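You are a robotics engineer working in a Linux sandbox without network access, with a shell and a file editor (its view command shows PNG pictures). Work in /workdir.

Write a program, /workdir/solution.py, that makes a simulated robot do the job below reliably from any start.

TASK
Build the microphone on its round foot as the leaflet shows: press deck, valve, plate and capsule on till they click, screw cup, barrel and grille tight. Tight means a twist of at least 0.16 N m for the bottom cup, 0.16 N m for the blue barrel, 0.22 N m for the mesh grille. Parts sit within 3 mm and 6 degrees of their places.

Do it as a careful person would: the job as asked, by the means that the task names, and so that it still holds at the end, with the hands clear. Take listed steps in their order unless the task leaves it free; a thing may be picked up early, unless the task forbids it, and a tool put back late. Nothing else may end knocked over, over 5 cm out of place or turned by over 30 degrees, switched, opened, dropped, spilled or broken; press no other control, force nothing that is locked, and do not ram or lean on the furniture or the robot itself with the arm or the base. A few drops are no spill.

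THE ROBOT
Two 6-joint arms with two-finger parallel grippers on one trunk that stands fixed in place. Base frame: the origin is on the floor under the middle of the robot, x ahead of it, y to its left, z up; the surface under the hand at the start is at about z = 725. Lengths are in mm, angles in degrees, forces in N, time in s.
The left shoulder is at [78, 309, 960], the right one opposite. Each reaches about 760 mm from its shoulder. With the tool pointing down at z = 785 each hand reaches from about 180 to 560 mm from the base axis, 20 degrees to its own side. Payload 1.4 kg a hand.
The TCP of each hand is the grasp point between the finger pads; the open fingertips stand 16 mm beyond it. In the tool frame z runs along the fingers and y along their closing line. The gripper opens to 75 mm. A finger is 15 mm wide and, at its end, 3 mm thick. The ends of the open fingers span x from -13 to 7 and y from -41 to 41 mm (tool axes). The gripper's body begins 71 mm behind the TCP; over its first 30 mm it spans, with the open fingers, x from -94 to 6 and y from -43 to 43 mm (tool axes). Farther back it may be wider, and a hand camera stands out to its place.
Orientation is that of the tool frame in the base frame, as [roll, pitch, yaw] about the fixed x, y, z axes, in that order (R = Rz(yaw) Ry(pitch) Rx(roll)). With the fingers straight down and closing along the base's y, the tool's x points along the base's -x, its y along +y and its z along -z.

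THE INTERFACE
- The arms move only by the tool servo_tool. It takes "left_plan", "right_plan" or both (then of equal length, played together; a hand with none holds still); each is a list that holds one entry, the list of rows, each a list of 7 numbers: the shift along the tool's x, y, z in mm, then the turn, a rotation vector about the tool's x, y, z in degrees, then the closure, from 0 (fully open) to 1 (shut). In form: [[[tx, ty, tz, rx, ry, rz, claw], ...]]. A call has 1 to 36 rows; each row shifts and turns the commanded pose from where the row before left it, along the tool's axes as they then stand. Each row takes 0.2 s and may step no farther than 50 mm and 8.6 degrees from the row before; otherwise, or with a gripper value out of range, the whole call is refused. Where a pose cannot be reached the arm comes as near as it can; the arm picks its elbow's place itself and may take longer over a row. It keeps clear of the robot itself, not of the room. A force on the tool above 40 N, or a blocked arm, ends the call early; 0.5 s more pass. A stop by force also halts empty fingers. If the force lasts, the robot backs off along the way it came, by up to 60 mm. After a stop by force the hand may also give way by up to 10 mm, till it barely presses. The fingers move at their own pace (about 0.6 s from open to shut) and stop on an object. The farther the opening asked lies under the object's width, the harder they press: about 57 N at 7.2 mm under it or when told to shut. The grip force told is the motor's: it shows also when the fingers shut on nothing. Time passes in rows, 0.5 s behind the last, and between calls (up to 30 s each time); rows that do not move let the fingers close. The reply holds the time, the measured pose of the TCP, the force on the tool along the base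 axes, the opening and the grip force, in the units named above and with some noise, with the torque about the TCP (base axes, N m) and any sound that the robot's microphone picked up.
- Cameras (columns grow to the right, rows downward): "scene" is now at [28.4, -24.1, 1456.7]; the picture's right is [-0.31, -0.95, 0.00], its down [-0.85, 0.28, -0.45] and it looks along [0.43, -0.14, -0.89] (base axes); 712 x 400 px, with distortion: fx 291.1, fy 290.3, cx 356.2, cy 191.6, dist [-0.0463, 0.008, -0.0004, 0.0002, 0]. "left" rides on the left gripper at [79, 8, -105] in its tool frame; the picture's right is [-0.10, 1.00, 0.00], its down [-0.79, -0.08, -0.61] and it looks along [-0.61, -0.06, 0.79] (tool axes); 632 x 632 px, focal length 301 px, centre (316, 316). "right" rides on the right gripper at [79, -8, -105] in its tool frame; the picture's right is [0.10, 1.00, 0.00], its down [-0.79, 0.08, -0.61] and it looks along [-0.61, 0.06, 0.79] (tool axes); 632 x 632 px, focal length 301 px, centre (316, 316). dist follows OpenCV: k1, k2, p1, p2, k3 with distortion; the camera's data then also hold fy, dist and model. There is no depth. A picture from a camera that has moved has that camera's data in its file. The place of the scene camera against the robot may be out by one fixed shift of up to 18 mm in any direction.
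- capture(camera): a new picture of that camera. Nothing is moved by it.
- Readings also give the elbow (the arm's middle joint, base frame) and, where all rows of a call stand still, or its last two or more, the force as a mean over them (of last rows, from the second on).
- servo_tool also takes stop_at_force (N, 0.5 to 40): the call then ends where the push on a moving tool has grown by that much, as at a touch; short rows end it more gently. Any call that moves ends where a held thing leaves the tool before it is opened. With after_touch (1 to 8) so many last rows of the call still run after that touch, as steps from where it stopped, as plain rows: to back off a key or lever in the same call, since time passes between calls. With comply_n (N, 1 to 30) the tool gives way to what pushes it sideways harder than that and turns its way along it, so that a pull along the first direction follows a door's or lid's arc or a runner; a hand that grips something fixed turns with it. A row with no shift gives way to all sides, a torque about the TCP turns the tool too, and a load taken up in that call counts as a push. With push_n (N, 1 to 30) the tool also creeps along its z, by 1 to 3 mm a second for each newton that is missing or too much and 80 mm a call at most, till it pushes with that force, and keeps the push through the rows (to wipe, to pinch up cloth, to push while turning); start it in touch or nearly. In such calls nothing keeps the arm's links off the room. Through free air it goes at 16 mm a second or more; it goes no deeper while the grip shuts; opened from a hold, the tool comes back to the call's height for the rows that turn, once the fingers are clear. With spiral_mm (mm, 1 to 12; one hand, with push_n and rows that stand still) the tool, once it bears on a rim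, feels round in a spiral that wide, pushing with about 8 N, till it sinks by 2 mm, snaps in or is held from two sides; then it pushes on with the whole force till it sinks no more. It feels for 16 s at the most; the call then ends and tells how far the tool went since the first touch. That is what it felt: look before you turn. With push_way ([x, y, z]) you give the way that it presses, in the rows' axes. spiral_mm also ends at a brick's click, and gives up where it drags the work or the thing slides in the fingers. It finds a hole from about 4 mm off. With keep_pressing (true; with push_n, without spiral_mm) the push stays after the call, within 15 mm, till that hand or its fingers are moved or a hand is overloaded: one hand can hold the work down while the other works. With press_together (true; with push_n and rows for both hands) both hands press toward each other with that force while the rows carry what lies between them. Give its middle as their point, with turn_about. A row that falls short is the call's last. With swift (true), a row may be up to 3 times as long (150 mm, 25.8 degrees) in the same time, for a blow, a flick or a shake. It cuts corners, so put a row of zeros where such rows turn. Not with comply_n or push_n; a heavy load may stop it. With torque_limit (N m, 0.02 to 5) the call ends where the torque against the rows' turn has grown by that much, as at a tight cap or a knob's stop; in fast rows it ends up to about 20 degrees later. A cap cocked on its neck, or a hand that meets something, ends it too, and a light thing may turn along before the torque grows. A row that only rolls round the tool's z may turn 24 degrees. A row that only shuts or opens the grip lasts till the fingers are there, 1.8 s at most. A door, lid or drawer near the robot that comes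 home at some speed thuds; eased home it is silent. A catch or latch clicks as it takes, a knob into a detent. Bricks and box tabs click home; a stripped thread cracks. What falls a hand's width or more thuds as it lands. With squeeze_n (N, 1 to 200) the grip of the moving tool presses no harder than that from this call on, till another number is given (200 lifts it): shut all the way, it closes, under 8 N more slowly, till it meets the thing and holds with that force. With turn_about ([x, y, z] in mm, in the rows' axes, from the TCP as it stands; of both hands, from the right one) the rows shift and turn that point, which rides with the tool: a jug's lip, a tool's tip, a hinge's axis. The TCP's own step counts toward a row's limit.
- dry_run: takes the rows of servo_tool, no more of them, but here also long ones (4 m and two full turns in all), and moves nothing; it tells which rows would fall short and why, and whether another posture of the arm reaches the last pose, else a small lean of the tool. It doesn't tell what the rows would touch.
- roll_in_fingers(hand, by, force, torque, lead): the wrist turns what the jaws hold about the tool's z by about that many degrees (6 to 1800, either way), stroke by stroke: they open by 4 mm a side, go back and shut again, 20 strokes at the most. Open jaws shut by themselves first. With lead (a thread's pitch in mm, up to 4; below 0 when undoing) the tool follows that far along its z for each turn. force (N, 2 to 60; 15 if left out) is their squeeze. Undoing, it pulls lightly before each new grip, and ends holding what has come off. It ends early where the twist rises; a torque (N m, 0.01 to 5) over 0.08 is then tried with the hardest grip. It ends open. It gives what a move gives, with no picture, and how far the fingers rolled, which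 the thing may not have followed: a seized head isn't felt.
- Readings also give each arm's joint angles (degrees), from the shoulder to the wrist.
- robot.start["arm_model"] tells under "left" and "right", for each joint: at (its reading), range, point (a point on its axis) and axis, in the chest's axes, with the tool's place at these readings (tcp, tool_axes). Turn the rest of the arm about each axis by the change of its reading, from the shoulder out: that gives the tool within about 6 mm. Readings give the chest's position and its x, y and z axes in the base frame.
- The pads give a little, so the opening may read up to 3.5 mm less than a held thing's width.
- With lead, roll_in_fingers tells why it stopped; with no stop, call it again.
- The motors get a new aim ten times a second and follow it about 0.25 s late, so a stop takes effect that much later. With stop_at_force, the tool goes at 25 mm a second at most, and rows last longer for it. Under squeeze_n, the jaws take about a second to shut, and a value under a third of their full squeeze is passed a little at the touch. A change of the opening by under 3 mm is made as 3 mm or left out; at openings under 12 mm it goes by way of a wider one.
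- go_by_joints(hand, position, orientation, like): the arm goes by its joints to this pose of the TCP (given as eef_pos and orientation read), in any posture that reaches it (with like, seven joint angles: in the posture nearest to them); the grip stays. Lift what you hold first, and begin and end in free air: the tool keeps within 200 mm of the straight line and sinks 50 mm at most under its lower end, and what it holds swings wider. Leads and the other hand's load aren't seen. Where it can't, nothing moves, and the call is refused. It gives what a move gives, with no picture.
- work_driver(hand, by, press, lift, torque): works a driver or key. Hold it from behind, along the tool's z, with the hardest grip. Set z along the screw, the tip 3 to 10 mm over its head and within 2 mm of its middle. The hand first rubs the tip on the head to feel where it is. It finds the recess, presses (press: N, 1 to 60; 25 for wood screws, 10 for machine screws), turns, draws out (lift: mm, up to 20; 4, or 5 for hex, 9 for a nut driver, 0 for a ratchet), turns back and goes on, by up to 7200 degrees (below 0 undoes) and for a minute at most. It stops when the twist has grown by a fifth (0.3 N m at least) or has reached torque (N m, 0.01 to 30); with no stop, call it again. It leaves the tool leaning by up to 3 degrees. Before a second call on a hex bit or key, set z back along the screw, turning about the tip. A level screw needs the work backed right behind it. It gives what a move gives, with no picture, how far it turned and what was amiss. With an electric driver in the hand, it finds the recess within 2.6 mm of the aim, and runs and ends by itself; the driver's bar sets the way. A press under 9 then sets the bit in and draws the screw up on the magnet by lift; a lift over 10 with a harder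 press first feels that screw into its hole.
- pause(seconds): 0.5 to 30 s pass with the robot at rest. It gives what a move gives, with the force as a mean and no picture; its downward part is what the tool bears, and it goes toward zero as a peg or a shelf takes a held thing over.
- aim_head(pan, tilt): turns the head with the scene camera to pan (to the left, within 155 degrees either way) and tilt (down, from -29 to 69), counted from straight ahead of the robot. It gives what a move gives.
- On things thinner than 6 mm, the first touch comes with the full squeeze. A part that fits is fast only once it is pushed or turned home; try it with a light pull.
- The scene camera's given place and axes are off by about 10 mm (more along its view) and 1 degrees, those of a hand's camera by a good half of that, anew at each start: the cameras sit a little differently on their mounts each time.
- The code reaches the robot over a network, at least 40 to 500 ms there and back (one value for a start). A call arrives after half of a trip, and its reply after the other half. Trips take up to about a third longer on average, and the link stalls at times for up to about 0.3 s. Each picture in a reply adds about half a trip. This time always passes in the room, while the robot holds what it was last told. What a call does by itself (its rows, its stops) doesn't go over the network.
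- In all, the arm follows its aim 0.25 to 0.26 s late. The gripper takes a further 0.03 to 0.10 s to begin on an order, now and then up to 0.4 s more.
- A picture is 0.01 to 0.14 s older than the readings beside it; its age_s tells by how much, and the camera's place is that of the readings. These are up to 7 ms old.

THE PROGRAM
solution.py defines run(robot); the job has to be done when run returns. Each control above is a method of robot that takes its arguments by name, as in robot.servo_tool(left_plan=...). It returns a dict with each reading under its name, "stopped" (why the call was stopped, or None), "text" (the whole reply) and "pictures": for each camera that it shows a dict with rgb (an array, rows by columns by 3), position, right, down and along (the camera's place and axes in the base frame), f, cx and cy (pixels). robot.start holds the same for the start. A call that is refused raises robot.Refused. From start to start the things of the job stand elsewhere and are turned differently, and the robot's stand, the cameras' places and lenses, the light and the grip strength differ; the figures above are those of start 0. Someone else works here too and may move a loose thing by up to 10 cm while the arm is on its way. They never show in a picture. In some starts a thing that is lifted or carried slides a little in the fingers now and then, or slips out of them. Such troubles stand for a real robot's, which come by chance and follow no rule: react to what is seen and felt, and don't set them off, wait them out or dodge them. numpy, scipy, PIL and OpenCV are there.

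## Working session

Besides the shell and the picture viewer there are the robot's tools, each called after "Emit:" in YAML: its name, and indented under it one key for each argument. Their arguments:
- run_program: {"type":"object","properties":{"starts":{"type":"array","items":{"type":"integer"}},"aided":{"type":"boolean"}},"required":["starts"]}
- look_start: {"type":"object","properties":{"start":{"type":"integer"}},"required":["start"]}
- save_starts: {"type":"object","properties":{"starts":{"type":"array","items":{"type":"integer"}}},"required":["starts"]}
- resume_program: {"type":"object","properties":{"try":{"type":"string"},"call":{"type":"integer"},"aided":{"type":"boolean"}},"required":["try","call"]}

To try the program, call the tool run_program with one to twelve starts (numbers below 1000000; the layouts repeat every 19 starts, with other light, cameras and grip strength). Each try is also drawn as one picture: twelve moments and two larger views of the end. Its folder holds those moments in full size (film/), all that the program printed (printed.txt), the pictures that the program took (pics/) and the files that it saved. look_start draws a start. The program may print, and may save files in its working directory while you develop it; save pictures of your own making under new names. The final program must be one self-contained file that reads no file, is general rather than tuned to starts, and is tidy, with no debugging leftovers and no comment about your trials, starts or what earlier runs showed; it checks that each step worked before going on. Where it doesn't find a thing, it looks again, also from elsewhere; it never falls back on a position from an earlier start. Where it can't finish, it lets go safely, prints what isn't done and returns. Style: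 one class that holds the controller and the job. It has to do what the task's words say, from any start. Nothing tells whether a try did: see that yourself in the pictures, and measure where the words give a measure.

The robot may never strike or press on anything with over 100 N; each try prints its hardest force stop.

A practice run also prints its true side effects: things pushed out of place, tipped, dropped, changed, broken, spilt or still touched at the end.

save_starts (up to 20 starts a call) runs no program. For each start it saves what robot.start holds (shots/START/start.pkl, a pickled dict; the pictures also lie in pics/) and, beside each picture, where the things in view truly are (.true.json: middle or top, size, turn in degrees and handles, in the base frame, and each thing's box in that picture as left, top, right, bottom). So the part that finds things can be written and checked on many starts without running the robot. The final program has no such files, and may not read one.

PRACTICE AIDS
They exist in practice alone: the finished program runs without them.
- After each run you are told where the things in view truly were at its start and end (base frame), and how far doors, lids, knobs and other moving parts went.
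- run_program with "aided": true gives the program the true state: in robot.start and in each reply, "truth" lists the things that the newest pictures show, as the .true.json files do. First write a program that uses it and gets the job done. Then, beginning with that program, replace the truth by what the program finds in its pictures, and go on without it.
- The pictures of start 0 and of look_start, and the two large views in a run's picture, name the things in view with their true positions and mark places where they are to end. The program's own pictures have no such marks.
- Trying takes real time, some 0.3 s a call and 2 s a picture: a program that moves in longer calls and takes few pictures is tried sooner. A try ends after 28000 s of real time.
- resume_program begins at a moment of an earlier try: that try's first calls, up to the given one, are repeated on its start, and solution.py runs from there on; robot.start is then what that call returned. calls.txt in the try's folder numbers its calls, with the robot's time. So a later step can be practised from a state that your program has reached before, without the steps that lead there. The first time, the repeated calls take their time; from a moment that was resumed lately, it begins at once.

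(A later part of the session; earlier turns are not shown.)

```bash
cd /workdir; cat src/a_geo.py src/b_solid.py src/c_parts.py
```

```text
"""Builds the valve microphone on its round foot, as the leaflet shows.

The hand cameras find the parts by fitting edge models of them. The same fits feed a Kalman filter
that learns how far the arms and cameras truly are from their readings. Grasps and paths are
searched against the same models. Lengths are in mm, angles in degrees, forces in N.
"""
import re
from contextlib import suppress
from functools import lru_cache
from types import SimpleNamespace as Record

import cv2
import numpy as np
from scipy.spatial import ConvexHull
from scipy.spatial.transform import Rotation

HANDS = ("left", "right")
OTHER = {"left": "right", "right": "left"}
UP = np.array([0.0, 0.0, 1.0])
DOWN = np.diag([-1.0, 1.0, -1.0])
RAD = np.pi / 180
TABLE_Z = 725.0


# ---------------------------------------------------------------- geometry

def length(v):
    return np.linalg.norm(v, axis=-1)


def unit(v):
    return v / (length(v)[..., None] + 1e-12)


def skew(v):
    return np.array([[0, -v[2], v[1]], [v[2], 0, -v[0]], [-v[1], v[0], 0]])


def turn(axis, degrees):
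    K = skew(np.eye(3)["xyz".index(axis)] if isinstance(axis, str) else unit(axis))
    angle = np.asarray(degrees, float)[..., None, None] * RAD
    return np.eye(3) + np.sin(angle) * K + (1 - np.cos(angle)) * (K @ K)


def frame(R=np.eye(3), p=(0, 0, 0)):
    T = np.zeros(np.broadcast_shapes(np.shape(R)[:-2], np.shape(p)[:-1]) + (4, 4))
    T[..., :3, :3], T[..., :3, 3], T[..., 3, 3] = R, p, 1
    return T


def rise(height):
    return frame(p=np.multiply.outer(height, UP))


def spin(degrees):
    return frame(turn("z", degrees))


def inv(T):
    back = np.swapaxes(T[..., :3, :3], -1, -2)
    return frame(back, -(back @ T[..., :3, 3:])[..., 0])


def apply(T, points):
    if np.ndim(points) == 1:
        return T[..., :3, :3] @ points + T[..., :3, 3]
    return points @ np.swapaxes(T[..., :3, :3], -1, -2) + T[..., None, :3, 3]


def nudge(x):
    """The pose change given by a shift and a rotation vector."""
    return frame(cv2.Rodrigues(np.array(x[3:6], float))[0], x[:3])


def gap(T0, T1):
    """The shift and rotation vector, in base axes, that lead from T0 to T1."""
    return np.r_[T1[:3, 3] - T0[:3, 3], Rotation.from_matrix(T1[:3, :3] @ T0[:3, :3].T).as_rotvec()]


def blend(T0, T1, share):
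    d = np.multiply.outer(share, gap(T0, T1))
    return frame(Rotation.from_rotvec(d[..., 3:]).as_matrix() @ T0[:3, :3], T0[:3, 3] + d[..., :3])


def adjoint(T):
    """Takes a small motion given in the frame T to the outer frame."""
    R = T[:3, :3]
    return np.block([[R, skew(T[:3, 3]) @ R], [np.zeros((3, 3)), R]])


def lean(a, b=UP):
    return np.degrees(np.arccos(np.clip((unit(a) * unit(b)).sum(-1), -1, 1)))


def swing(a, b):
    """The smallest rotation that takes direction a to direction b."""
    return turn(np.cross(a, b) + [1e-9, 0, 0], lean(a, b))


def heading(v):
    return np.degrees(np.arctan2(v[..., 1], v[..., 0]))


def spread(shift, angle):
    """A pose covariance from the standard deviations of its shifts and angles."""
    return np.diag(np.r_[np.broadcast_to(shift, 3), np.broadcast_to(angle, 3) * RAD] ** 2)


# ---------------------------------------------------------------- the arms

SHOULDERS = {"left": np.array([60.0, 300, 960]), "right": np.array([60.0, -300, 960])}
LINKS = np.array([(0, 0, 0), (20, 0, 0), (0, 0, 264), (245, 0, 60), (74, 0, 0), (0, 0, 0)], float)
AXES = "zyyyzx"
FLANGE = frame(turn("y", 90), (166.3, 0, -44))
LIMITS = np.array([(-140, -88, -60, -88, -88, -118), (140, 118, 85, 88, 88, 118)], float)
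BACKLASH = np.array([0.17, 0.06, 0.02, 0.04, 0.07, 0.05])
FRICTION = np.array([0.36, 0.88, 0.78, 0.5, 0.52, 0.5]) + BACKLASH
SAG = np.array([0, 0.04, 0.06, 0.35, 0.35, 0])
JERKINESS = np.array([0.9, 1.2, 1.8, 0, 0, 0])
STIFFNESS = np.array([80, 80, 80, 10, 10, 10]) * 1000 * RAD
DRIFT = spread(0.5, 0.12)
MOUNTS = {"left": nudge(np.r_[79, 8, -105, np.radians([-28.43, -31.37, 91.83])]),
          "right": nudge(np.r_[79, -8, -105, np.radians([-30.58, -27.78, 81.13])])}


def link_frames(hand, q):
    """The frames of the six links and of the tool."""
    frames = [frame(p=SHOULDERS[hand])]
    for i, axis in enumerate(AXES):
        frames.append(frames[-1] @ frame(turn(axis, q[..., i]), LINKS[i]))
    return frames[1:] + [frames[-1] @ FLANGE]


def forward(hand, q):
    return link_frames(hand, q)[-1]


def inverse(hand, T, reach=1):
    """The joint angles for a tool pose; NaN where it is out of reach."""
    W = T @ inv(FLANGE)
    wrist = W[..., :3, 3] - SHOULDERS[hand]
    R = turn("z", -heading(wrist)) @ W[..., :3, :3]
    pitch = np.arctan2(-R[..., 2, 0], R[..., 0, 0])
    out = length(wrist[..., :2]) - LINKS[1, 0] - LINKS[4, 0] * np.cos(pitch)
    up = wrist[..., 2] + LINKS[4, 0] * np.sin(pitch)
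    upper, fore = length(LINKS[2:4])
    bend = (out ** 2 + up ** 2 - upper ** 2 - fore ** 2) / (2 * upper * fore)
    bend = np.arccos(np.where(np.abs(bend) < reach, np.clip(bend, -1, 1), np.nan))
    shoulder = np.arctan2(out, up) - np.arctan2(fore * np.sin(bend), upper + fore * np.cos(bend))
    elbow = bend - np.arctan2(LINKS[3, 0], LINKS[3, 2])
    return np.degrees(np.stack([heading(wrist) * RAD, shoulder, elbow, pitch - shoulder - elbow,
                                np.arcsin(np.clip(R[..., 1, 0], -1, 1)),
                                np.arctan2(-R[..., 1, 2], R[..., 1, 1])], -1))


def twists(hand, q):
    """The tool's motion about the base origin for one radian of each joint, joint by joint."""
    frames = link_frames(hand, q)
    axes = np.stack([T[..., :3, "xyz".index(a)] for T, a in zip(frames, AXES)], -2)
    points = np.stack([T[..., :3, 3] for T in frames[:6]], -2)
    return np.concatenate([np.cross(points, axes), axes], -1)


def joint_torques(hand, q, point, force):
    """The torques, in N mm, with which the joints exert a force at a point given in tool axes."""
    moment = np.cross(apply(forward(hand, q), np.asarray(point, float)), force)
    wrench = np.concatenate(np.broadcast_arrays(force, moment), -1)
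    return (twists(hand, q) @ wrench[..., None])[..., 0]


def wrist_bend(hand, q, point, force):
    """How many degrees the wrist gives when the tool bears down with a force at a point."""
    return np.abs(joint_torques(hand, q, point, force * UP) / STIFFNESS)[..., 3:].max(-1)


def sag_levers(hand, q):
    """The lever of the hand's own weight about each joint, in units of 100 mm."""
    return joint_torques(hand, q, (-35, 0, -90), -UP) / 100


def joint_room(q):
    """How many degrees the joints are from their nearest limit."""
    return np.nan_to_num(np.minimum(q - LIMITS[0], LIMITS[1] - q).min(-1), nan=-90)


def tool_pose(hand, point, yaw=0, tilt=0):
    """A tool pose that is yawed from the line to the shoulder, then tilted forward from straight down."""
    away = heading(np.asarray(point, float) - SHOULDERS[hand])
    return frame(turn("z", away + yaw) @ turn("y", -np.asarray(tilt)) @ DOWN, point)


def fill(corners, step):
    """Postures along straight joint moves between the corners."""
    pieces = [np.linspace(a, b, int(np.abs(b - a).max() / step) + 2)[1:] for a, b in zip(corners, corners[1:])]
    return np.vstack([corners[0], *pieces])


def paced(hand, path, step):
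    """One posture of a path for each row: about a step apart, with a soft start and stop."""
    moves = length(np.diff(forward(hand, path)[:, :3, 3], axis=0))
    turns = np.diff(path, axis=0) @ [[1, 0, 0], [0, 1, 0], [0, 1, 0], [0, 1, 0], [0, 0, 1], [-1, 0, 0]]
    effort = np.maximum(np.maximum(moves / step, length(turns) / 7.5), np.abs(np.diff(path, axis=0)).max(1) / 9)
    gone = np.cumsum(np.r_[0, effort + 1e-6])
    speeds = np.r_[0.5, np.ones(int(gone[-1])), 0.5, 0.2]
    return np.c_[[np.interp(np.cumsum(speeds) / speeds.sum() * gone[-1], gone, joint) for joint in path.T]].T


REST = {hand: inverse(hand, tool_pose(hand, (300, SHOULDERS[hand][1] * 1.25, 960), tilt=5)) for hand in HANDS}
ARMS_APART = 35
WORK_ROOM = 105
HEADROOM = 15
STROKE = 150
PITCH = 1.5
TWIST = 0.5
FOOT_WEIGHT = 13
PECKS = [(0, 0, 0), (0, 0, 0), (1, 0, 0), (-1, 0, 0), (0, 1.5, 0), (0, -1.5, 0), (2, 0, 0), (-2, 0, 0)]
END_FOR_END = frame(turn("x", 180), (0, 0, 45.6))
SURVEY = [(280, 320), (480, 280), (550, 200), (420, 140), (310, 190), (260, 240)]


# ---------------------------------------------------------------- solid models

CELL = 0.25


def lathe(profile, pose=np.eye(4), clear=False, shows=True):
    """A turned body. Its profile lists radius, height and how well a crease there shows."""
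    corners = np.array([(*v, 1)[:3] for v in profile], float)
    steps = np.roll(corners[:, :2], -1, 0) - corners[:, :2]
    normals = unit(steps[:, ::-1] * [1, -1])
    rings, sides = [], []
    for k, corner in enumerate(corners):
        if corner[0] > 0:
            n = int(np.clip(corner[0] * 4, 12, 140))
            angles = (np.arange(n) + 0.37 * k) * 2 * np.pi / n
            rings.append(np.c_[angles, np.tile([*corner, *normals[k - 1], *normals[k]], (n, 1))])
        if normals[k, 0] > 0.05:
            n = max(1, int(length(steps[k]) / 1.6))
            along = np.outer((np.arange(n) + 0.5) / n, steps[k])
            sides.append(np.c_[corner[:2] + along, np.tile(normals[k], (n, 1))])
    radius, low, high = corners[:, 0].max(), corners[:, 1].min(), corners[:, 1].max()
    inside = np.zeros((int((high - low + 16) / CELL), int((radius + 8) / CELL)), np.uint8)
    polygon = np.round((corners[:, :2] - [0, low - 8]) / CELL * 16 - 8).astype(np.int32)
    cv2.fillPoly(inside, [polygon], 1, shift=4)
    field = (cv2.distanceTransform(1 - inside, cv2.DIST_L2, 5) - cv2.distanceTransform(inside, cv2.DIST_L2, 5))
    return Record(planes=None, pose=pose, back=inv(pose), rings=np.vstack(rings), sides=np.vstack(sides),
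                  field=(field + inside) * CELL, low=low - 8, clear=clear, shows=shows,
                  middle=apply(pose, UP * (low + high) / 2), radius=np.hypot(radius, (high - low) / 2))


def convex(corners, crease=1.0, shows=True, step=1.6):
    """The convex body spanned by the corners. One that doesn't show only hides what lies behind it."""
    corners = np.array(corners, float)
    hull = ConvexHull(corners)
    edges = []
    for i, j in ((i, j) for i, near in enumerate(hull.neighbors) for j in near if i < j):
        a, b = corners[np.intersect1d(hull.simplices[i], hull.simplices[j])]
        angle, n = lean(hull.equations[i, :3], hull.equations[j, :3]), max(1, int(length(b - a) / step))
        if angle > 0.5:
            points = a + np.outer((np.arange(n) + 0.5) / n, b - a)
            edges.append(np.c_[points, np.tile([*unit(b - a), i, j, crease * (angle > 30)], (n, 1))])
    middle = (corners.min(0) + corners.max(0)) / 2
    return Record(planes=hull.equations, edges=np.vstack(edges), clear=False, shows=shows,
                  middle=middle, radius=length(corners - middle).max())


def box(xs, ys, zs, **options):
    return convex([(x, y, z) for x in xs for y in ys for z in zs], **options)


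def body_distance(body, points):
    """The distance of points from a body, below zero inside it."""
    if body.planes is not None:
        return (points @ body.planes[:, :3].T + body.planes[:, 3]).max(-1)
    local = points @ body.back[:3, :3].T + body.back[:3, 3]
    row, column = (local[..., 2] - body.low) / CELL, np.hypot(local[..., 0], local[..., 1]) / CELL
    i, j = np.clip(row, 0, len(body.field) - 1), np.minimum(column, body.field.shape[1] - 1)
    return body.field[i.astype(int), j.astype(int)] + np.hypot(row - i, column - j) * CELL


def body_edges(body, eye):
    """The points, directions and weights of the creases and contours that a body turns to the eye."""
    if body.planes is not None:
        facing = body.planes[:, :3] @ eye + body.planes[:, 3] > 0
        first, second = facing[body.edges[:, 6:8].astype(int)].T
        return body.edges[:, :3], body.edges[:, 3:6], np.where(first != second, 1, first * body.edges[:, 8])
    x, y, height = apply(body.back, eye)
    angle, r, z, crease, r0, z0, r1, z1 = body.rings.T
    c, s = np.cos(angle), np.sin(angle)
    out = x * c + y * s - r
    first, second = r0 * out + z0 * (height - z) > 0, r1 * out + z1 * (height - z) > 0
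    edges = [np.c_[r * c, r * s, z, -s, c, 0 * s, np.where(first != second, 1, first * crease)]]
    r, z, nr, nz = body.sides.T
    grazing = (nr * r + nz * (z - height)) / (nr * np.hypot(x, y) + 1e-9)
    for side in (-1, 1):
        angle = np.arctan2(y, x) + side * np.arccos(np.clip(grazing, -1, 1))
        c, s = np.cos(angle), np.sin(angle)
        edges.append(np.c_[r * c, r * s, z, -nz * c, -nz * s, nr, np.abs(grazing) < 1])
    edges = np.vstack(edges)
    return apply(body.pose, edges[:, :3]), edges[:, 3:6] @ body.pose[:3, :3].T, edges[:, 6]


def hidden(shape, points, eye, margin=-0.15):
    """Which points the bodies of a shape, flat ones grown by a margin, hide from the eye."""
    rays, result = unit(eye - points), np.zeros(len(points), bool)
    for body in shape:
        nearest = ((body.middle - points) * rays).sum(1)
        chord = body.radius ** 2 - ((points + nearest[:, None] * rays - body.middle) ** 2).sum(1)
        k = np.flatnonzero((chord > 0) & (nearest > -body.radius) & ~result)
        if body.clear or not len(k):
            continue
        if body.planes is not None:
            slope = rays[k] @ body.planes[:, :3].T + 1e-9
            meet = -(points[k] @ body.planes[:, :3].T + body.planes[:, 3] - margin) / slope
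            leave = np.minimum(np.where(slope > 0, meet, np.inf).min(1), length(eye - points[k]))
            result[k] = np.where(slope < 0, meet, 0).max(1).clip(0) < leave
        else:
            enter, leave = (nearest[k] - np.sqrt(chord[k])).clip(0), nearest[k] + np.sqrt(chord[k])
            ahead = enter[:, None] + np.outer(leave - enter, np.linspace(0.06, 1, 40) ** 1.6)
            result[k] = body_distance(body, points[k, None] + ahead[..., None] * rays[k, None]).min(1) < -0.2
    return result


def outline(shape, eye):
    """The edges of a shape that can be seen from the eye."""
    points, directions, weights = map(np.concatenate, zip(*(body_edges(b, eye) for b in shape if b.shows)))
    k = np.flatnonzero(weights > 0)
    k = k[~hidden(shape, points[k], eye)]
    return points[k], directions[k], weights[k]


# ---------------------------------------------------------------- the things of the job

ROUND = ("foot", "cup", "transformer", "valve", "barrel", "plate", "ring", "grille", "windscreen", "stand")

# What lies round the board, in its frame: the leaflet behind it, a cloth on its left and a tray of cables on its right.
CLUTTER = [box(*sides, shows=False, step=60) for sides in (
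    ((175, 330), (-300, 300), (0, 325)), ((-140, 260), (388, 750), (0, 75)), ((-140, 260), (-750, -360), (0, 31)))]

SHAPES = {
    "board": [box((-150, 150), (-340, 340), (11.9, 12), crease=0, step=6),
              box((-150, 150), (-340, 340), (0, 11.9), shows=False, step=60), *CLUTTER],
    "foot": [lathe([(0, 0), (60, 0), (62, 2, 0), (62, 7, .5), (52.3, 14.3, .3), (8, 19.7, .2), (8, 34.8, .2),
                    (12.6, 34.8), (12.6, 40.4), (4.6, 40.4, .3), (4.6, 47.5, .3), (3.5, 49), (0, 49)])],
    "cup": [lathe([(0, 0), (16, 0), (23.5, 5.3), (23.5, 18), (19.8, 18, .5), (19.8, 27, .3), (19.3, 28),
                   (15.4, 28), (14.7, 27, .3), (14.7, 18), (0, 18)])],
    "transformer": [lathe([(0, 0), (13.2, 0), (13.9, .8, 0), (13.9, 12.1), (13.9, 18.3), (13.9, 21, .3),
                           (13, 22, .5), (0, 22)])],
    "deck": [lathe([(0, 0), (18.4, 0, 0), (19.4, 1.3), (19.4, 15.5), (0, 15.5)]),
             lathe([(5.3, 15.5, 0), (9.2, 15.5), (9.2, 22, .6), (5.5, 22)], frame(p=(0, -6.3, 0))),
             *(convex([(s * x, 10 + t * y, z) for x in (8.2, 14.2)
                       for y, z in ((1.1, 15.5), (3.4, 15.5), (3.4, 29.3), (2.9, 29.3), (1.1, 26.1))], crease=.3)
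               for s in (-1, 1) for t in (-1, 1))],
    "valve": [lathe([(0, 6), (7.2, 6, .5), (9, 8, 0), (9, 36, 0), (7.3, 40, 0), (4, 41.7, 0), (1.6, 42.2, 0),
                     (1.2, 45, 0), (0, 45)], clear=True),
              lathe([(0, 13.5), (7.2, 13.5), (7.2, 14.4), (5.9, 14.4, .3), (5.9, 31.2, .3), (7.2, 31.2),
                     (7.2, 32.1), (0, 32.1)]),
              lathe([(0, 36.3), (7.2, 36.3), (7.2, 40, 0), (5, 40.8, 0), (0, 41.2)]),
              lathe([(0, 0), (5, 0), (5, 13.5), (0, 13.5)], clear=True, shows=False)],
    "card": [box((-12.1, 12.1), (-.9, .9), (0, 60), crease=.6), box((-5, 5), (-4.1, 4.1), (17, 26.5), crease=.5)],
    "barrel": [lathe([(21.5, 0), (23.5, 0), (23.5, 3.1), (23.5, 5.2), (23.5, 84), (23.5, 86), (23.5, 90.5),
                      (20.5, 90.5), (19.7, 108), (16.7, 108), (16.7, 100), (21.5, 88)])],
    "plate": [lathe([(0, 0), (15.1, 0), (15.1, 5.6), (19.4, 5.6), (19.4, 14.5), (2.7, 14.5), (2.7, 21.5, .5),
                     (2, 23, .5), (0, 23)])],
    "capsule": [lathe([(3.4, 0), (8.8, 0), (8.8, 10.6), (3.4, 10.6)]),
                lathe([(0, -5), (14.9, -5), (14.9, 5), (0, 5)], frame(turn("x", 90), (0, 0, 25)))],
    "ring": [lathe([(22, 0), (24.4, 0), (24.9, .6, 0), (24.9, 8.4, .3), (24.4, 9, .5), (22, 9, .5),
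                    (21.3, 8.4, .3), (21.3, .6, 0)])],
    "grille": [lathe([(21.6, 0), (23.5, 0), (23.5, 12.4), (23.2, 52.4), (23.5, 56), (20.9, 59.9, 0),
                      (13.9, 64.2, 0), (6, 65.7, 0), (0, 66), (0, 12.7), (21.6, 12.7)])],
    "windscreen": [lathe([(23, 0), (28.1, 0), (30, 4, 0), (30, 41.2, 0), (27.25, 49), (18, 51.9, 0), (9, 53.5, 0),
                          (0, 54), (0, 45), (23, 45)])],
    "rack": [box((-16, 16), (s * 1.1, s * 9.1), (0, 12)) for s in (-1, 1)],
    "stand": [lathe([(5.3, 0), (14, 0), (14, 8), (5.3, 8)])],
}


def part(width, grips, slant, on=None, seat=(0, 0, 0), rims=(0,), over=0, joint="drop", push=0, top=None,
         squeeze=200, give=0):
    """How a part is handled.

    grips: height on its axis and tool z of the pinch, best first. slant: the most that the tool may stand
    off its axis. seat: its place in the frame of the part that it goes on. rims, over: how far above the
    seat it has to get past a rim, and is clear of the work. push: the force that takes it home. top: where
    fingertips press on it, and their opening. give: how far a soft part is squeezed."""
    return Record(**locals(), entry=rims[0], thread=4.6 * (joint == "screw"))


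PARTS = {
    "foot": part(25.2, [(37.6, 3)], 50),
    "cup": part(47, [(12, 8), (13, 10.5)], 0, "foot", (0, 0, 40.4), [8.6], 9, "screw"),
    "transformer": part(27.8, [(17, 11), (19, 11), (12, 8)], 40, "cup", (0, 0, 18), [10], 10),
    "deck": part(38.8, [(10.5, 10.5), (11.5, 11.5)], 25, "cup", (0, 0, 28), [12], 12, "click", 26, (0, -6.3, 22, 11)),
    "valve": part(17.8, [(30.5, 7), (28.5, 10), (28.5, 11.7), (35, 9), (22, 9), (16, 9)], 70, "deck", (0, -6.3, 17), [6], 13,
                  "click", 16, (0, 0, 42, 4), squeeze=40),
    "card": part(1.6, [(54, 8)], 20, "deck", (0, 10, 15.5), [9.5], 46),
    "barrel": part(47, [(76, 2), (66, 2), (54, 2)], 0, "cup", (0, 0, 18), [39.3, 25.3], 86, "screw"),
    "plate": part(38.8, [(12.5, 12.5), (11.5, 11.5)], 15, "barrel", (0, 0, 102.4), [5.6], 6, "click", 24, (0, 0, 14.5, 14)),
    "capsule": part(29.8, [(25, 7), (25, 11.5), (25, 13.5)], 90, "plate", (0, 0, 14.5), [8.5], 9, "click", 21, (0, 0, 39.9, 0)),
    "ring": part(49.8, [(5.5, 12), (7, 12.5), (8, 13)], 25, "barrel", (0, 0, 90.5), [26.4], 67),
    "grille": part(47, [(30, 3), (40, 3)], 0, "barrel", (0, 0, 99.5), [17.4], 58, "screw"),
    "windscreen": part(60, [(30, 3), (38, 6)], 20, "grille", (0, 0, 21), [36], 45, "push", 8, give=3.5),
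}

# How much wider than a part the fingers open for it, the least room that they keep, and what that choice costs.
OPENINGS = [(22, 0.9, 0), (14, 0.9, 5), (9, 0.9, 10), (6, 0.9, 15), (6, -1.5, 80)]

# Sections of a finger: tool z, far and near tool x, thickness.
FINGERTIP = np.array([0, 0, 16.0])
FINGER = [(16, -5.95, 5.95, 2.76), (-11.1, -26.2, 6.2, 7.5), (-45, -47.3, 7.1, 21.1)]


@lru_cache(maxsize=64)
def gripper(width):
    """The fingers at an opening, and what else of the hand can hide things."""
    bodies = [convex([(x, side * (width / 2 + y), z) for z, far, near, thick in FINGER[k:k + 2]
                      for x, y in ((far, 0), (near, 0), (near, thick), (far, thick / 3))], crease=0)
              for side in (-1, 1) for k in (0, 1)]
    for body in bodies:
        body.edges = body.edges[(np.abs(body.edges[:, 5]) > 0.1) | (body.edges[:, 2] > 15)]
    roots = [box((-80, 10), (s * width / 2, s * (width / 2 + 26)), (-72, -44), shows=False) for s in (-1, 1)]
    return bodies + roots + [box((-94, 10), (-48, 48), (-200, -54), shows=False)]


# Balls that cover a finger (x, y from its pad, z, radius) and the rest of the hand, camera included.
FINGER_BALLS = np.array([(x, r, z, r) for z, far, r in ((14.6, -5.5, 1.4), (9, -9, 2), (2, -14, 2.6), (-8, -20, 3.6),
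                                                        (-22, -29, 6), (-38, -42, 9), (-56, -78, 12))
                         for x in np.linspace(far, 6.5 - r, 3 + (z < -50))])
HAND_BALLS = np.array([*((x, y, -86, 18) for x in (-78, -44, -10) for y in (-28, 0, 28)),
                       *((x, 0, -64, 9) for x in (-72, -48, -24, -2)),
                       (-44, 0, -120, 39), (-44, 0, -166, 48), (84, 0, -111, 21), (50, 0, -128, 9), (15, 0, -143, 9)])
ARM_BALLS = [(1, (0, 0, 130), 36), (2, (0, 0, 0), 55), (2, (80, 0, 55), 42), (2, (160, 0, 60), 46),
             (3, (0, 0, 0), 57), (3, (70, 0, 60), 58)]

# The robot's platform, mast and shoulders.
TRUNK = [box((-200, 190), (-420, 420), (600, 905)), box((-60, 50), (-45, 45), (895, 1500)),
         *(lathe([(0, -65), (70, -65), (70, 40), (0, 40)], frame(p=SHOULDERS[hand])) for hand in HANDS)]


def squeezed(name, way, width):
    """The shape of a soft part that is pressed to a width along a direction."""
    T = frame(np.eye(3) + min(width / PARTS[name].width - 1, 0) * np.outer(way, way))
    return [Record(**{**vars(body), "pose": T, "back": np.linalg.inv(T)}) for body in SHAPES[name]]


def body_points(body):
    """Points spread over a body's surface."""
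    if body.planes is not None:
        return body.edges[:, :3]
    angle, r, z = body.rings[:, :3].T
    sides = apply(spin(np.arange(0, 360, 45)), np.insert(body.sides[::3, :2], 1, 0, 1))
    return apply(body.pose, np.vstack([np.c_[r * np.cos(angle), r * np.sin(angle), z], *sides]))


@lru_cache(maxsize=None)
def model_of(name):
    """A thing's shape, points on its surface and on its hull, and a ball that holds it."""
    points = np.vstack([body_points(body) for body in SHAPES[name]])
    middle = (points.min(0) + points.max(0)) / 2
    ways = unit(np.random.default_rng(0).normal(size=(150, 3)))
    skin = points[np.unique(np.round(points / 6), axis=0, return_index=True)[1]]
    return Record(shape=SHAPES[name], middle=middle, radius=length(points - middle).max(), height=points[:, 2].max(),
                  skin=skin, hull=np.r_[points[np.unique((points @ ways.T).argmax(0))], skin[::len(skin) // 60 + 1]])


def shape_distance(shape, points, limit):
    """The distances of points from a shape, as far as they are under the limit."""
    result = np.full(points.shape[:-1], float(limit))
    for body in shape:
        near = ((points - body.middle) ** 2).sum(-1) < (body.radius + limit) ** 2
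        result[near] = np.minimum(result[near], body_distance(body, points[near]))
    return result
```

```bash
cd /workdir; cat src/d_vision.py src/e_search.py src/m_est.py
```

```text
# ---------------------------------------------------------------- matching models to pictures

def gradients(rgb):
    smooth = cv2.GaussianBlur(rgb.astype(np.float32), (0, 0), 0.7)
    return cv2.Scharr(smooth, -1, 1, 0, scale=1 / 32), cv2.Scharr(smooth, -1, 0, 1, scale=1 / 32)


def make_view(rgb, focal, centre):
    grain = np.percentile(length(gradients(rgb)[0][::5, ::5]), 30)
    return Record(rgb=rgb, focal=focal, centre=centre, floor=max(3, 4 * grain) ** 2, maps={}, found={})


def blueness(rgb):
    red, _, blue = np.moveaxis(rgb.astype(np.float32), -1, 0)
    return (blue - red) / (blue + red + 30)


def project(view, points):
    return view.centre + view.focal * points[..., :2] / np.maximum(points[..., 2:], 1)


def in_picture(view, points):
    return (points[..., 2] > 30) & (np.abs(project(view, points) - view.centre) < view.centre - 5).all(-1)


def edge_normals(points, directions):
    along = unit(directions[..., :2] * points[..., 2:] - points[..., :2] * directions[..., 2:])
    return along[..., ::-1] * [-1, 1]


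def edge_maps(view, blur=0):
    """For each of eight directions, how much more edge there is at a pixel than around it, in hundredths."""
    if blur not in view.maps:
        if blur:
            maps = [cv2.GaussianBlur(np.float32(m), (0, 0), blur) * np.hypot(1, blur / 1.6) for m in edge_maps(view)]
        else:
            gx, gy = gradients(view.rgb)
            xx, xy, yy = (np.einsum("ijk,ijk->ij", a, b) for a, b in ((gx, gx), (gx, gy), (gy, gy)))
            maps = []
            for angle in np.arange(8) * np.pi / 8:
                c, s = np.float32(np.cos(angle)), np.float32(np.sin(angle))
                across = c * c * xx + 2 * c * s * xy + s * s * yy
                strength = 100 * across / (across + np.float32(1.5 * view.floor) + 6 * (xx + yy - across))
                maps.append(cv2.GaussianBlur(strength, (0, 0), 1.2) - cv2.blur(strength, (17, 17)))
        view.maps[blur] = np.array([m.round().astype(np.int8) for m in maps])
    return view.maps[blur]


def pixel_indices(view, pixels):
    return tuple(np.moveaxis(np.clip(pixels + 0.5, 0, 2 * view.centre).astype(int), -1, 0)[::-1])


def map_scores(view, pixels, normals, blur=0):
    ways = np.round(heading(normals) / 22.5).astype(int) % 8
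    return edge_maps(view, blur)[(ways, *pixel_indices(view, pixels))] / np.float32(100)


def edge_marks(shading, floor, pixels, normals, reach):
    """The offsets and strengths of the clearest picture edges along each normal."""
    offsets = np.arange(-reach, reach + 0.1, 0.5)
    at = (pixels[:, None] + offsets[:, None] * normals[:, None]).astype(np.float32)
    gx, gy = (cv2.remap(g, at, None, cv2.INTER_CUBIC) for g in shading)
    nx, ny = normals[:, None, :1], normals[:, None, 1:]
    across, along = length(gx * nx + gy * ny).astype(np.float32), length(gy * nx - gx * ny)[:, 1:-1]
    before, peak, after = across[:, :-2], across[:, 1:-1], across[:, 2:]
    strength = peak ** 2 / (peak ** 2 + floor + 4 * along ** 2) * ((peak >= before) & (peak > after))
    strength *= np.sqrt(peak / (cv2.dilate(across, np.ones((1, 13), np.uint8))[:, 1:-1] + 1e-6))
    offsets = offsets[1:-1] + (0.25 * (before - after) / np.minimum(before - 2 * peak + after, -1e-6)).clip(-1, 1)
    best = np.argsort(-strength, 1)[:, :4]
    return np.take_along_axis(offsets, best, 1), np.take_along_axis(strength, best, 1)


def visible_edges(view, shape, pose, blockers):
    """The outline of a shape at a pose in the camera's frame, less what the blockers hide."""
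    points, directions, weights = outline(shape, inv(pose)[:3, 3])
    k = np.flatnonzero(in_picture(view, apply(pose, points)))
    for other, other_pose in blockers:
        back = inv(other_pose)
        k = k[~hidden(other, apply(back @ pose, points[k]), back[:3, 3], 0.7)]
    return points[k], directions[k], weights[k]


def pixel_slopes(view, pose, points, normals):
    """How far the points' pixels move along the normals for a small motion of their shape."""
    seen = apply(pose, points)
    slopes = view.focal / seen[:, 2:] * np.c_[normals, -(normals * seen[:, :2]).sum(1) / seen[:, 2]] @ pose[:3, :3]
    return np.c_[slopes, np.cross(points, slopes)]


def coarse_shift(view, pose, prior, points, directions, weights):
    """The likeliest motion of a shape that shifts and scales its whole outline onto the picture's edges."""
    k, middle = slice(None, None, len(points) // 120 + 1), points.mean(0)
    seen, centre = apply(pose, points[k]), apply(pose, middle)
    normals, pixels = edge_normals(seen, directions[k] @ pose[:3, :3].T), project(view, seen)
    spokes = pixels - project(view, centre)
    extent = length(spokes).mean()
    nearer = -pose[2, :3] * extent / centre[2]
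    slopes = np.vstack([pixel_slopes(view, pose, np.tile(middle, (2, 1)), np.eye(2)), np.r_[nearer, np.cross(middle, nearer)]])
    doubt = slopes @ prior @ slopes.T + np.diag([1, 1, 0.1])
    u, v, w = np.minimum(3.5 * np.sqrt(doubt.diagonal()), (45, 45, 12)).astype(int)
    shifts = np.mgrid[-u:u + 1, -v:v + 1, -(w // 2) * 2:w + 1:2].reshape(3, -1).T
    oddness = (shifts @ np.linalg.inv(doubt) * shifts).sum(1)
    shifts, oddness = shifts[oddness < 16], oddness[oddness < 16]
    scores = map_scores(view, pixels + shifts[:, None, :2] + shifts[:, None, 2:] * spokes / extent, normals)
    best = (scores @ weights[k] / weights[k].sum() - 0.004 * oddness).argmax()
    return prior @ slopes.T @ np.linalg.solve(doubt, shifts[best])


def match(view, shape, pose, prior, blockers=(), blurs=(2.5, 1.5, 1.0, 0.8)):
    """Fits a shape near a pose in the camera's frame; None if too little of it is in view."""
    points, directions, weights = visible_edges(view, shape, pose, blockers)
    if weights.sum() < 15:
        return None
    x, firmness = coarse_shift(view, pose, prior, points, directions, weights), np.linalg.inv(prior)
    shading = gradients(view.rgb)
    for stage, blur in enumerate(blurs):
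        moved = pose @ nudge(x)
        if stage % 2 == 0:
            points, directions, weights = visible_edges(view, shape, moved, blockers)
            if weights.sum() < 15:
                return None
        seen = apply(moved, points)
        normals = edge_normals(seen, directions @ moved[:3, :3].T)
        offsets, strengths = edge_marks(shading, view.floor, project(view, seen), normals, int(2.5 * blur + 2))
        slopes, start = pixel_slopes(view, moved, points, normals), x
        trust = weights * np.minimum(1, 80 / seen[:, 2]) / (0.5 * blur) ** 2
        for _ in range(4):
            misses = offsets - (slopes @ (x - start))[:, None]
            pulls = strengths * np.exp(-0.5 * (misses / blur) ** 2)
            share = trust / (pulls.sum(1) + 0.12)
            information = slopes.T * (share * pulls.sum(1)) @ slopes
            x = x + np.linalg.solve(information + firmness, slopes.T @ (share * (pulls * misses).sum(1)) - firmness @ x)
    return Record(x=x, information=information, score=pulls.max(1) @ weights / weights.sum(),
                  size=weights.sum(), surprise=x @ firmness @ x)


def model_doubt(pose, points):
    """The covariance that flaws of the model and the lens leave in a fit of these points."""
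    middle, eye = points.mean(0), inv(pose)[:3, 3]
    distance, extent = length(eye - middle), np.sqrt(points.var(0).sum())
    flaw = 0.1 + distance / 2000
    to_shape = adjoint(frame(swing(UP, eye - middle), middle))
    return to_shape @ spread(flaw * np.array([1, 1, distance / extent]), 1.5 * flaw / extent / RAD) @ to_shape.T


def level_spread(pose, middle, shift, angle):
    """A covariance given along the base axes about a point of a thing, in the thing's own frame."""
    to_shape = adjoint(frame(pose[:3, :3].T, middle))
    return to_shape @ spread(shift, angle) @ to_shape.T



# ---------------------------------------------------------------- searching pictures for things

# Colours against the board's blue: means and deviations of log red/green, log blue/green and log brightness.
COLOURS = {"board": ((0.02, -0.02, -0.1), (0.04, 0.04, 0.4)), "table": ((0.42, -0.47, 0.1), (0.045, 0.08, 0.45)),
           "black": ((0.29, -0.19, -0.95), (0.04, 0.05, 0.35)), "grey": ((0.3, -0.26, -0.1), (0.04, 0.06, 0.45)),
           "blue": ((0.11, -0.09, -0.45), (0.05, 0.04, 0.25)), "yellow": ((0.54, -1.3, 0.15), (0.07, 0.17, 0.3)),
           "red": ((1.1, -0.1, -1.0), (0.35, 0.1, 0.45)), "green": ((-0.3, -0.52, -0.55), (0.18, 0.12, 0.35)),
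           "copper": ((0.68, -0.68, -0.4), (0.08, 0.11, 0.4)), "gold": ((0.5, -0.98, -0.2), (0.07, 0.2, 0.5)),
           "brown": ((0.55, -0.38, -1.1), (0.08, 0.06, 0.4)), "glass": ((0.22, -0.16, -0.65), (0.07, 0.06, 0.35))}

# The things in the order of the search: their colours, and how far from upright they rest, unless they fall and if so.
LOOKS = {"foot": (["black"], [0], []), "ring": (["red"], [0], []), "windscreen": (["yellow"], [0], [90, 180]),
         "card": (["green"], [0], [84, 96]), "transformer": (["copper"], [0], [90, 180]),
         "capsule": (["gold"], [98], [0]), "barrel": (["blue"], [0, 90, 90, 90], [180]),
         "plate": (["black"], [0], [155]), "rack": (["grey"], [0], []), "cup": (["grey"], [0], [90, 180]),
         "deck": (["grey", "brown"], [0], [90, 160]), "grille": ([], [0, 90, 90, 90], [180]),
         "valve": (["glass"], [0, 90, 90], []), "stand": (["grey"], [0], [])}


def colour_odds(view, colours, blue):
    """How likely each pixel is to show one of the colours and not the board, which has that blue, or the table."""
    hues = cv2.transform(np.log((cv2.blur(view.rgb, (3, 3)) + np.float32(10)) / blue),
                         np.float32([[1, -1, 0], [0, -1, 1], [0, 1, 0]]))

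    def density(colour):
        mean, deviation = np.float32(COLOURS[colour])
        off = cv2.transform(hues, np.c_[np.diag(1 / deviation), -mean / deviation])
        return np.exp(-0.5 * np.einsum("ijk,ijk->ij", off, off)) / np.sqrt(deviation.prod())
    own = sum(map(density, colours))
    return own / (own + density("board") + density("table") + 2)


def mesh_odds(view):
    """How likely each pixel is to show wire mesh, which has corners all over."""
    corners = cv2.cornerMinEigenVal(np.log(view.rgb.mean(2, dtype=np.float32) + 30), 5)
    corners = cv2.morphologyEx(corners, cv2.MORPH_OPEN, np.ones((11, 11), np.uint8))
    return corners ** 2 / (corners ** 2 + 0.006 ** 2)


def view_for(view, name):
    """The view in which to seek a thing: for the grille, the mesh is painted over, as any outline would fit its wires."""
    if name != "grille":
        return view
    odds = mesh_odds(view)
    paint = cv2.erode(odds, np.ones((3, 3), np.uint8))[..., None]
    rgb = np.uint8(view.rgb * (1 - paint) + paint * np.float32([120, 40, 160]))
    return Record(**{**vars(view), "rgb": rgb, "maps": {}, "odds": odds})


def pin_evidence(view, pose):
    """Above zero if the valve's pins, fine lines along its axis, show at the end where the pose has them."""
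    along, across = np.mgrid[0.5:45.3:0.25, -9:9.1:0.25, 0:1][:2]
    points = along * UP + across * unit(np.cross(UP, inv(pose)[:3, 3]))
    strip = np.log(cv2.remap(view.rgb, project(view, apply(pose, points)).astype(np.float32), None, cv2.INTER_CUBIC).mean(2) + 20)

    def lines(fine, coarse):
        detail = cv2.GaussianBlur(strip, (0, 0), fine[0], sigmaY=fine[1]) - cv2.GaussianBlur(strip, (0, 0), coarse[0], sigmaY=coarse[1])
        return np.log(np.abs(detail)[:, 16:-16].mean(1) + 0.005)
    profile = lines((1, 2), (3, 2)) - 0.7 * lines((2, 1), (2, 3))
    return (profile - profile[::-1])[13:48].mean()


@lru_cache(maxsize=None)
def templates(name):
    """A thing's outline, its directions and points within it, for every 10 degrees of slope and 15 of heading."""
    thing, table = model_of(name), np.zeros((19, 24, 3, 48, 3), np.float32)
    shares = (np.arange(48) + 0.5) / 48
    screen = np.random.default_rng(0).uniform(-1, 1, (600, 3)) * [thing.radius, thing.radius, 0]
    for i, j in np.ndindex(table.shape[:2]):
        if j and name in ROUND:
            table[i, j] = table[i, 0] @ turn("z", 15 * j).T
            continue
        R = turn("z", 15 * j) @ turn("y", 10 * i + 0.5)
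        eye, inside = thing.middle + 280 * R[:, 2], thing.middle + screen @ R.T
        points, directions, weights = outline(thing.shape, eye)
        k = np.searchsorted(np.cumsum(weights), shares * weights.sum())
        inside = np.r_[inside[hidden(thing.shape, inside + 0.3 * (inside - eye), eye)], [thing.middle]]
        table[i, j] = points[k], directions[k], np.resize(inside, (48, 3))
    return table


def template_scores(view, name, poses, blur):
    """Sums of the edge strength and the colour that a thing meets at many poses, each with its weight."""
    totals = np.zeros((4, len(poses)))
    centres = apply(poses, model_of(name).middle)
    k = np.flatnonzero(in_picture(view, centres) & (length(centres) < 500))
    poses, eyes = poses[k].astype(np.float32), -(centres[k, None] @ poses[k, :3, :3])[:, 0]
    rows = templates(name)[np.round(lean(eyes) / 10).astype(int), np.round(heading(eyes) / 15).astype(int) % 24]
    points = apply(poses, rows[:, 0])
    normals = edge_normals(points, rows[:, 1] @ np.swapaxes(poses[:, :3, :3], 1, 2))
    pixels = project(view, points)
    edge, face = pixel_indices(view, pixels), pixel_indices(view, project(view, apply(poses, rows[:, 2, ::2])))
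    strengths = map_scores(view, pixels, normals, blur) * view.open[edge]
    sums = strengths, view.open[edge], view.odds[face] * view.open[face], view.open[face]
    totals[:, k] = [values.mean(1) * np.minimum(1, (280 / length(eyes)) ** 3) for values in sums]
    return totals

class MicrophoneBuilder:
    """The controller of both arms, and the job."""

    def __init__(self, robot):
        self.robot = robot
        self.arms = {hand: Record(slot=30 * k, errors=np.zeros((5, 6)), q=np.zeros(6), motors=np.zeros(6), way=np.zeros(6),
                                  closure=0.0, held=None, load=0.0, load_point=(0, 0, 0), blue=np.float32([110, 140, 160]))
                     for k, hand in enumerate(HANDS)}
        self.fitted, self.handled, self.in_step = [], set(), None
        self.fast, self.fell, self.pins = False, False, 0
        self.random = np.random.default_rng(0)
        self.start_filter()
        self.read(robot.start)
        for arm in self.arms.values():
            arm.aim = arm.motors

    # ------------------------------------------------------------ where the arms and things truly are

    def start_filter(self):
        """Each arm's errors: its base, joint zeros, joint sag, camera mount and what changes with the posture.

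        Together they leave the TCP near its reading over the table; the left arm fixes the base frame."""
        sigmas = []
        for free in (0.001, 1):
            sigmas += [25, 25, 15, *(RAD * np.array([0.7, 0.7, free])), 0.6 * free, 0.7, 0.9, 2.8, 2.3, 2.3,
                       0.001, 0.05, 0.1, 0.3, 0.3, 0.3, 5, 5, 8, *[0.65 * RAD] * 3, *np.sqrt(DRIFT.diagonal())]
        self.things, self.cov = {}, np.diag(np.square(sigmas))
        for hand, sigma in zip(HANDS, ([0.5, 0.5, 3.5], [4.5, 7, 3.5])):
            T = tool_pose(hand, (400, SHOULDERS[hand][1] / 2, 785))
            rows = (adjoint(inv(frame(p=T[:3, 3]))) @ self.tool_rows(hand, inverse(hand, T)))[:3]
            self.correct(rows, np.diag(np.power(sigma, -2.0)), np.zeros(3))

    def read(self, reply):
        self.reply = reply
        self.listen(reply)
        for hand, arm in self.arms.items():
            T = frame(Rotation.from_euler("xyz", reply[hand + "_orientation"], degrees=True).as_matrix(),
                      reply[hand + "_eef_pos"])
            motors = inverse(hand, T, reach=np.inf)
            self.fade_drift(hand, np.exp(-np.abs(motors - arm.motors).max() / 15))
            arm.motors, arm.q = motors, arm.q.clip(motors - BACKLASH, motors + BACKLASH)
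            arm.width, arm.force = reply[hand + "_gripper_width"], np.array(reply[hand + "_force"])

    def listen(self, reply):
        """Notes the snap of a part that clicks home, the pop of one that comes off again, and the thud of a fall."""
        heard = reply.get("heard", "")
        self.fell |= "thud" in heard
        self.fast = (self.fast or "snap" in heard or "click" in heard) and heard.rfind("pop") <= heard.rfind("snap")

    def fade_drift(self, hand, kept):
        arm = self.arms[hand]
        k = slice(arm.slot + 24, arm.slot + 30)
        arm.errors[4] *= kept
        self.cov[k] *= kept
        self.cov[:, k] *= kept
        self.cov[k, k] += (1 - kept ** 2) * DRIFT

    def base(self, hand):
        return frame(p=SHOULDERS[hand]) @ nudge(self.arms[hand].errors[0]) @ frame(p=-SHOULDERS[hand])

    def bent(self, hand, q):
        """By how much the links stand off the joint readings."""
        arm = self.arms[hand]
        levers = sag_levers(hand, q)
        if arm.load:
            levers = levers + joint_torques(hand, q, arm.load_point, -UP * arm.load) / 1000
        return arm.errors[1] + (SAG + arm.errors[2]) * levers + 0.12 * np.tanh(levers / 0.14) * [0, 0, 0, 1, 1, 1]

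    def tool(self, hand, q=None):
        q = self.arms[hand].q if q is None else q
        return self.base(hand) @ forward(hand, q + self.bent(hand, q)) @ nudge(self.arms[hand].errors[4])

    def joints_for(self, hand, T):
        """The joint readings at which the tool truly has the pose T."""
        errors = self.arms[hand].errors
        q = inverse(hand, inv(self.base(hand)) @ T @ inv(nudge(errors[4])))
        return q - self.bent(hand, q - errors[1])

    def pose(self, name):
        if name in HANDS:
            return self.tool(name)
        thing = self.things[name]
        return self.pose(thing.holder) @ thing.pose if thing.holder else thing.pose

    def middle(self, name):
        return apply(self.pose(name), self.things[name].middle)

    def camera(self, view):
        return self.tool(view.hand, view.q[view.hand]) @ MOUNTS[view.hand] @ nudge(self.arms[view.hand].errors[3])

    def tool_rows(self, hand, q):
        """How the tool's true pose depends on the filter's state."""
        rows, k = np.zeros((6, len(self.cov))), self.arms[hand].slot
        joints = twists(hand, q + self.bent(hand, q)).T * RAD
        rows[:, k:k + 18] = np.hstack([adjoint(frame(p=SHOULDERS[hand])), joints, joints * sag_levers(hand, q)])
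        rows[:, k + 24:k + 30] = adjoint(self.tool(hand, q))
        return rows

    def pose_rows(self, name, q):
        """How the pose of a thing or hand depends on the filter's state."""
        if name in HANDS:
            return self.tool_rows(name, q[name])
        thing = self.things[name]
        rows = self.pose_rows(thing.holder, q) if thing.holder else np.zeros((6, len(self.cov)))
        rows[:, thing.slot:thing.slot + 6] += adjoint(self.pose(name))
        return rows

    def set_thing(self, name, pose, covariance, holder=None):
        """Starts the estimate of a thing afresh, in the frame of what holds it: a hand, the foot or nothing."""
        if name not in self.things:
            self.things[name] = Record(slot=len(self.cov), missed_at=[], **vars(model_of(name)))
            self.cov = np.pad(self.cov, (0, 6))
        thing = self.things[name]
        thing.pose, thing.holder, thing.lost, thing.shape = pose, holder, False, SHAPES[name]
        self.cov[thing.slot:thing.slot + 6] = self.cov[:, thing.slot:thing.slot + 6] = 0
        self.add_doubt(name, covariance)

    def add_doubt(self, name, covariance):
        k = slice(self.things[name].slot, self.things[name].slot + 6)
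        counts = np.array([1, 1, 1, 1, 1, name not in ROUND])
        self.cov[k, k] += covariance * np.outer(counts, counts)

    def correct(self, rows, information, pull):
        """A Kalman update, in information form, from a measurement of the rows."""
        shared = self.cov @ rows.T
        gain = shared @ np.linalg.inv(np.eye(len(rows)) + information @ rows @ shared)
        self.cov -= gain @ information @ shared.T
        self.cov = (self.cov + self.cov.T) / 2
        self.shift_state(gain @ pull)
        return gain @ pull

    def shift_state(self, step):
        for arm in self.arms.values():
            arm.errors += step[arm.slot:arm.slot + 30].reshape(5, 6)
        for thing in self.things.values():
            thing.pose = thing.pose @ nudge(step[thing.slot:thing.slot + 6])

    # ------------------------------------------------------------ looking

    def view_of(self, hand, picture):
        view = make_view(picture["rgb"], picture["f"], np.array([picture["cx"], picture["cy"]]) - 0.5)
        view.hand, view.q = hand, {h: arm.q for h, arm in self.arms.items()}
        view.grippers = {h: gripper(arm.width) for h, arm in self.arms.items()}
        return view

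    def photograph(self, hand):
        reply = self.robot.capture(camera=hand)
        self.listen(reply)
        return self.view_of(hand, reply["pictures"][hand])

    def blockers(self, view, name):
        """All that may stand in front of a thing, with poses in the camera's frame."""
        back = inv(self.camera(view))
        return ([(view.grippers[h], back @ self.tool(h, view.q[h])) for h in HANDS if h != name]
                + [(t.shape, back @ self.pose(n)) for n, t in self.things.items()
                   if n not in (name, "board") and not t.lost])

    def as_seen(self, view, name):
        """A thing's pose in the camera's frame, and how that depends on the filter's state."""
        camera, k = self.camera(view), self.arms[view.hand].slot
        rows = self.pose_rows(name, view.q) - self.pose_rows(view.hand, view.q)
        rows[:, k + 18:k + 24] -= adjoint(camera)
        pose = self.tool(name, view.q[name]) if name in HANDS else self.pose(name)
        return inv(camera) @ pose, adjoint(inv(pose)) @ rows

    def compare(self, view, name, doubt=0):
        """Matches a thing, or the camera's own fingers, near its estimate; None if too little is in view."""
        seen, rows = self.as_seen(view, name)
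        shape = view.grippers[name] if name in HANDS else self.things[name].shape
        blockers = self.blockers(view, name)
        points = visible_edges(view, shape, seen, blockers)[0]
        if len(points) < 20:
            return None
        floor = model_doubt(seen, points)
        prior = rows @ self.cov @ rows.T + floor + doubt
        fit = match(view_for(view, name), shape, seen, prior, blockers)
        return fit and Record(rows=rows, floor=floor, prior=prior, **vars(fit))

    def observe(self, view, name, least=0.3):
        """Learns from a thing's match if that is good, and tells whether it is."""
        fit = self.compare(view, name)
        if not fit or fit.score < (0.6 if name in HANDS else least) or fit.surprise > 25:
            return False
        self.learn(view, name, fit)
        return True

    def learn(self, view, name, fit):
        soften = np.linalg.inv(np.eye(6) + fit.information @ fit.floor)
        self.correct(fit.rows, soften @ fit.information, soften @ (fit.information + np.linalg.inv(fit.prior)) @ fit.x)
        view.found[name] = fit.score

    def find_fingers(self, views):
        """The first measure of a camera's place on its hand; it is least sure along the view."""
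        hand, tries = views[0].hand, []
        mount = self.arms[hand].errors[3]
        for view in views:
            for mount[2] in (-18, -9, 0, 9, 18):
                tries.append((self.compare(view, hand).score, mount[2], view))
        _, mount[2], view = max(tries, key=lambda entry: entry[0])
        self.observe(view, hand)

    def revisit(self, view):
        """Makes an earlier picture usable: what changes with the posture is unknown for it."""
        self.fade_drift(view.hand, 0)
        return view

    def pixels_of(self, view, points):
        """The pixel indices of points given in the base frame, and whether the camera sees them past its own hand."""
        back = inv(self.camera(view))
        seen, own = apply(back, points), back @ self.tool(view.hand, view.q[view.hand])
        free = in_picture(view, seen)
        free[free] = ~hidden(view.grippers[view.hand], apply(inv(own), seen[free]), inv(own)[:3, 3])
        return pixel_indices(view, project(view, seen)), free

    def rim_offsets(self, view, reach):
        """How far out the blue ends at points of the board's rim, and how that depends on the filter's state."""
        points, directions = SHAPES["board"][0].edges[::4, :3], SHAPES["board"][0].edges[::4, 3:6]
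        outward = np.cross(directions, UP)
        outward *= np.sign((outward * points).sum(1))[:, None]
        probes = points[:, None] + np.linspace(-reach, reach, 24)[:, None] * outward[:, None]
        pixels, free = self.pixels_of(view, apply(self.pose("board"), probes))
        offsets = (2 * view.blue[pixels].mean(1) - 1) * reach
        seen, rows = self.as_seen(view, "board")
        slopes = pixel_slopes(view, seen, points, edge_normals(apply(seen, points), directions @ seen[:3, :3].T))
        gain = (slopes[:, :3] * outward).sum(1)
        k = free.all(1) & (np.abs(gain) > 0.4)
        return offsets[k], slopes[k] / gain[k, None] @ rows

    def find_board(self, views):
        """Finds the blue board, whose rim gives the first calibration of both arms."""
        grid = np.stack(np.meshgrid(np.arange(200, 850, 5), np.arange(-550, 500, 5), TABLE_Z, indexing="ij"), -1)[:, :, 0]
        votes = np.zeros(grid.shape[:2])
        for view in views:
            self.observe(view, view.hand)
            blue = cv2.blur(blueness(view.rgb), (3, 3))
            view.blue = (blue / np.median(np.r_[blue[blue > 0.03], 0.2]) * 4 - 0.5).clip(0, 1)
            pixels, free = self.pixels_of(view, grid)
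            votes += (2 * view.blue[pixels] - 1) * free
        fits = cv2.blur(np.tanh(votes), (136, 60), borderType=cv2.BORDER_CONSTANT)
        if fits.max() < 0.4:
            return False
        self.set_thing("board", frame(p=grid.reshape(-1, 3)[fits.argmax()]), spread([15, 15, 0], [0, 0, 1.5]))
        prior, step = self.cov, np.zeros(len(self.cov))
        for reach in np.repeat([45, 25, 14, 8, 5], 3):
            offsets, rows = map(np.concatenate, zip(*(self.rim_offsets(view, reach) for view in views)))
            weighted = rows.T * (1 - (offsets / reach) ** 2) ** 2 / ((0.3 * reach) ** 2 + offsets ** 2)
            self.shift_state(-step)
            self.cov = prior.copy()
            step = self.correct(np.eye(len(step)), weighted @ rows, weighted @ (offsets + rows @ step))
        return True
```

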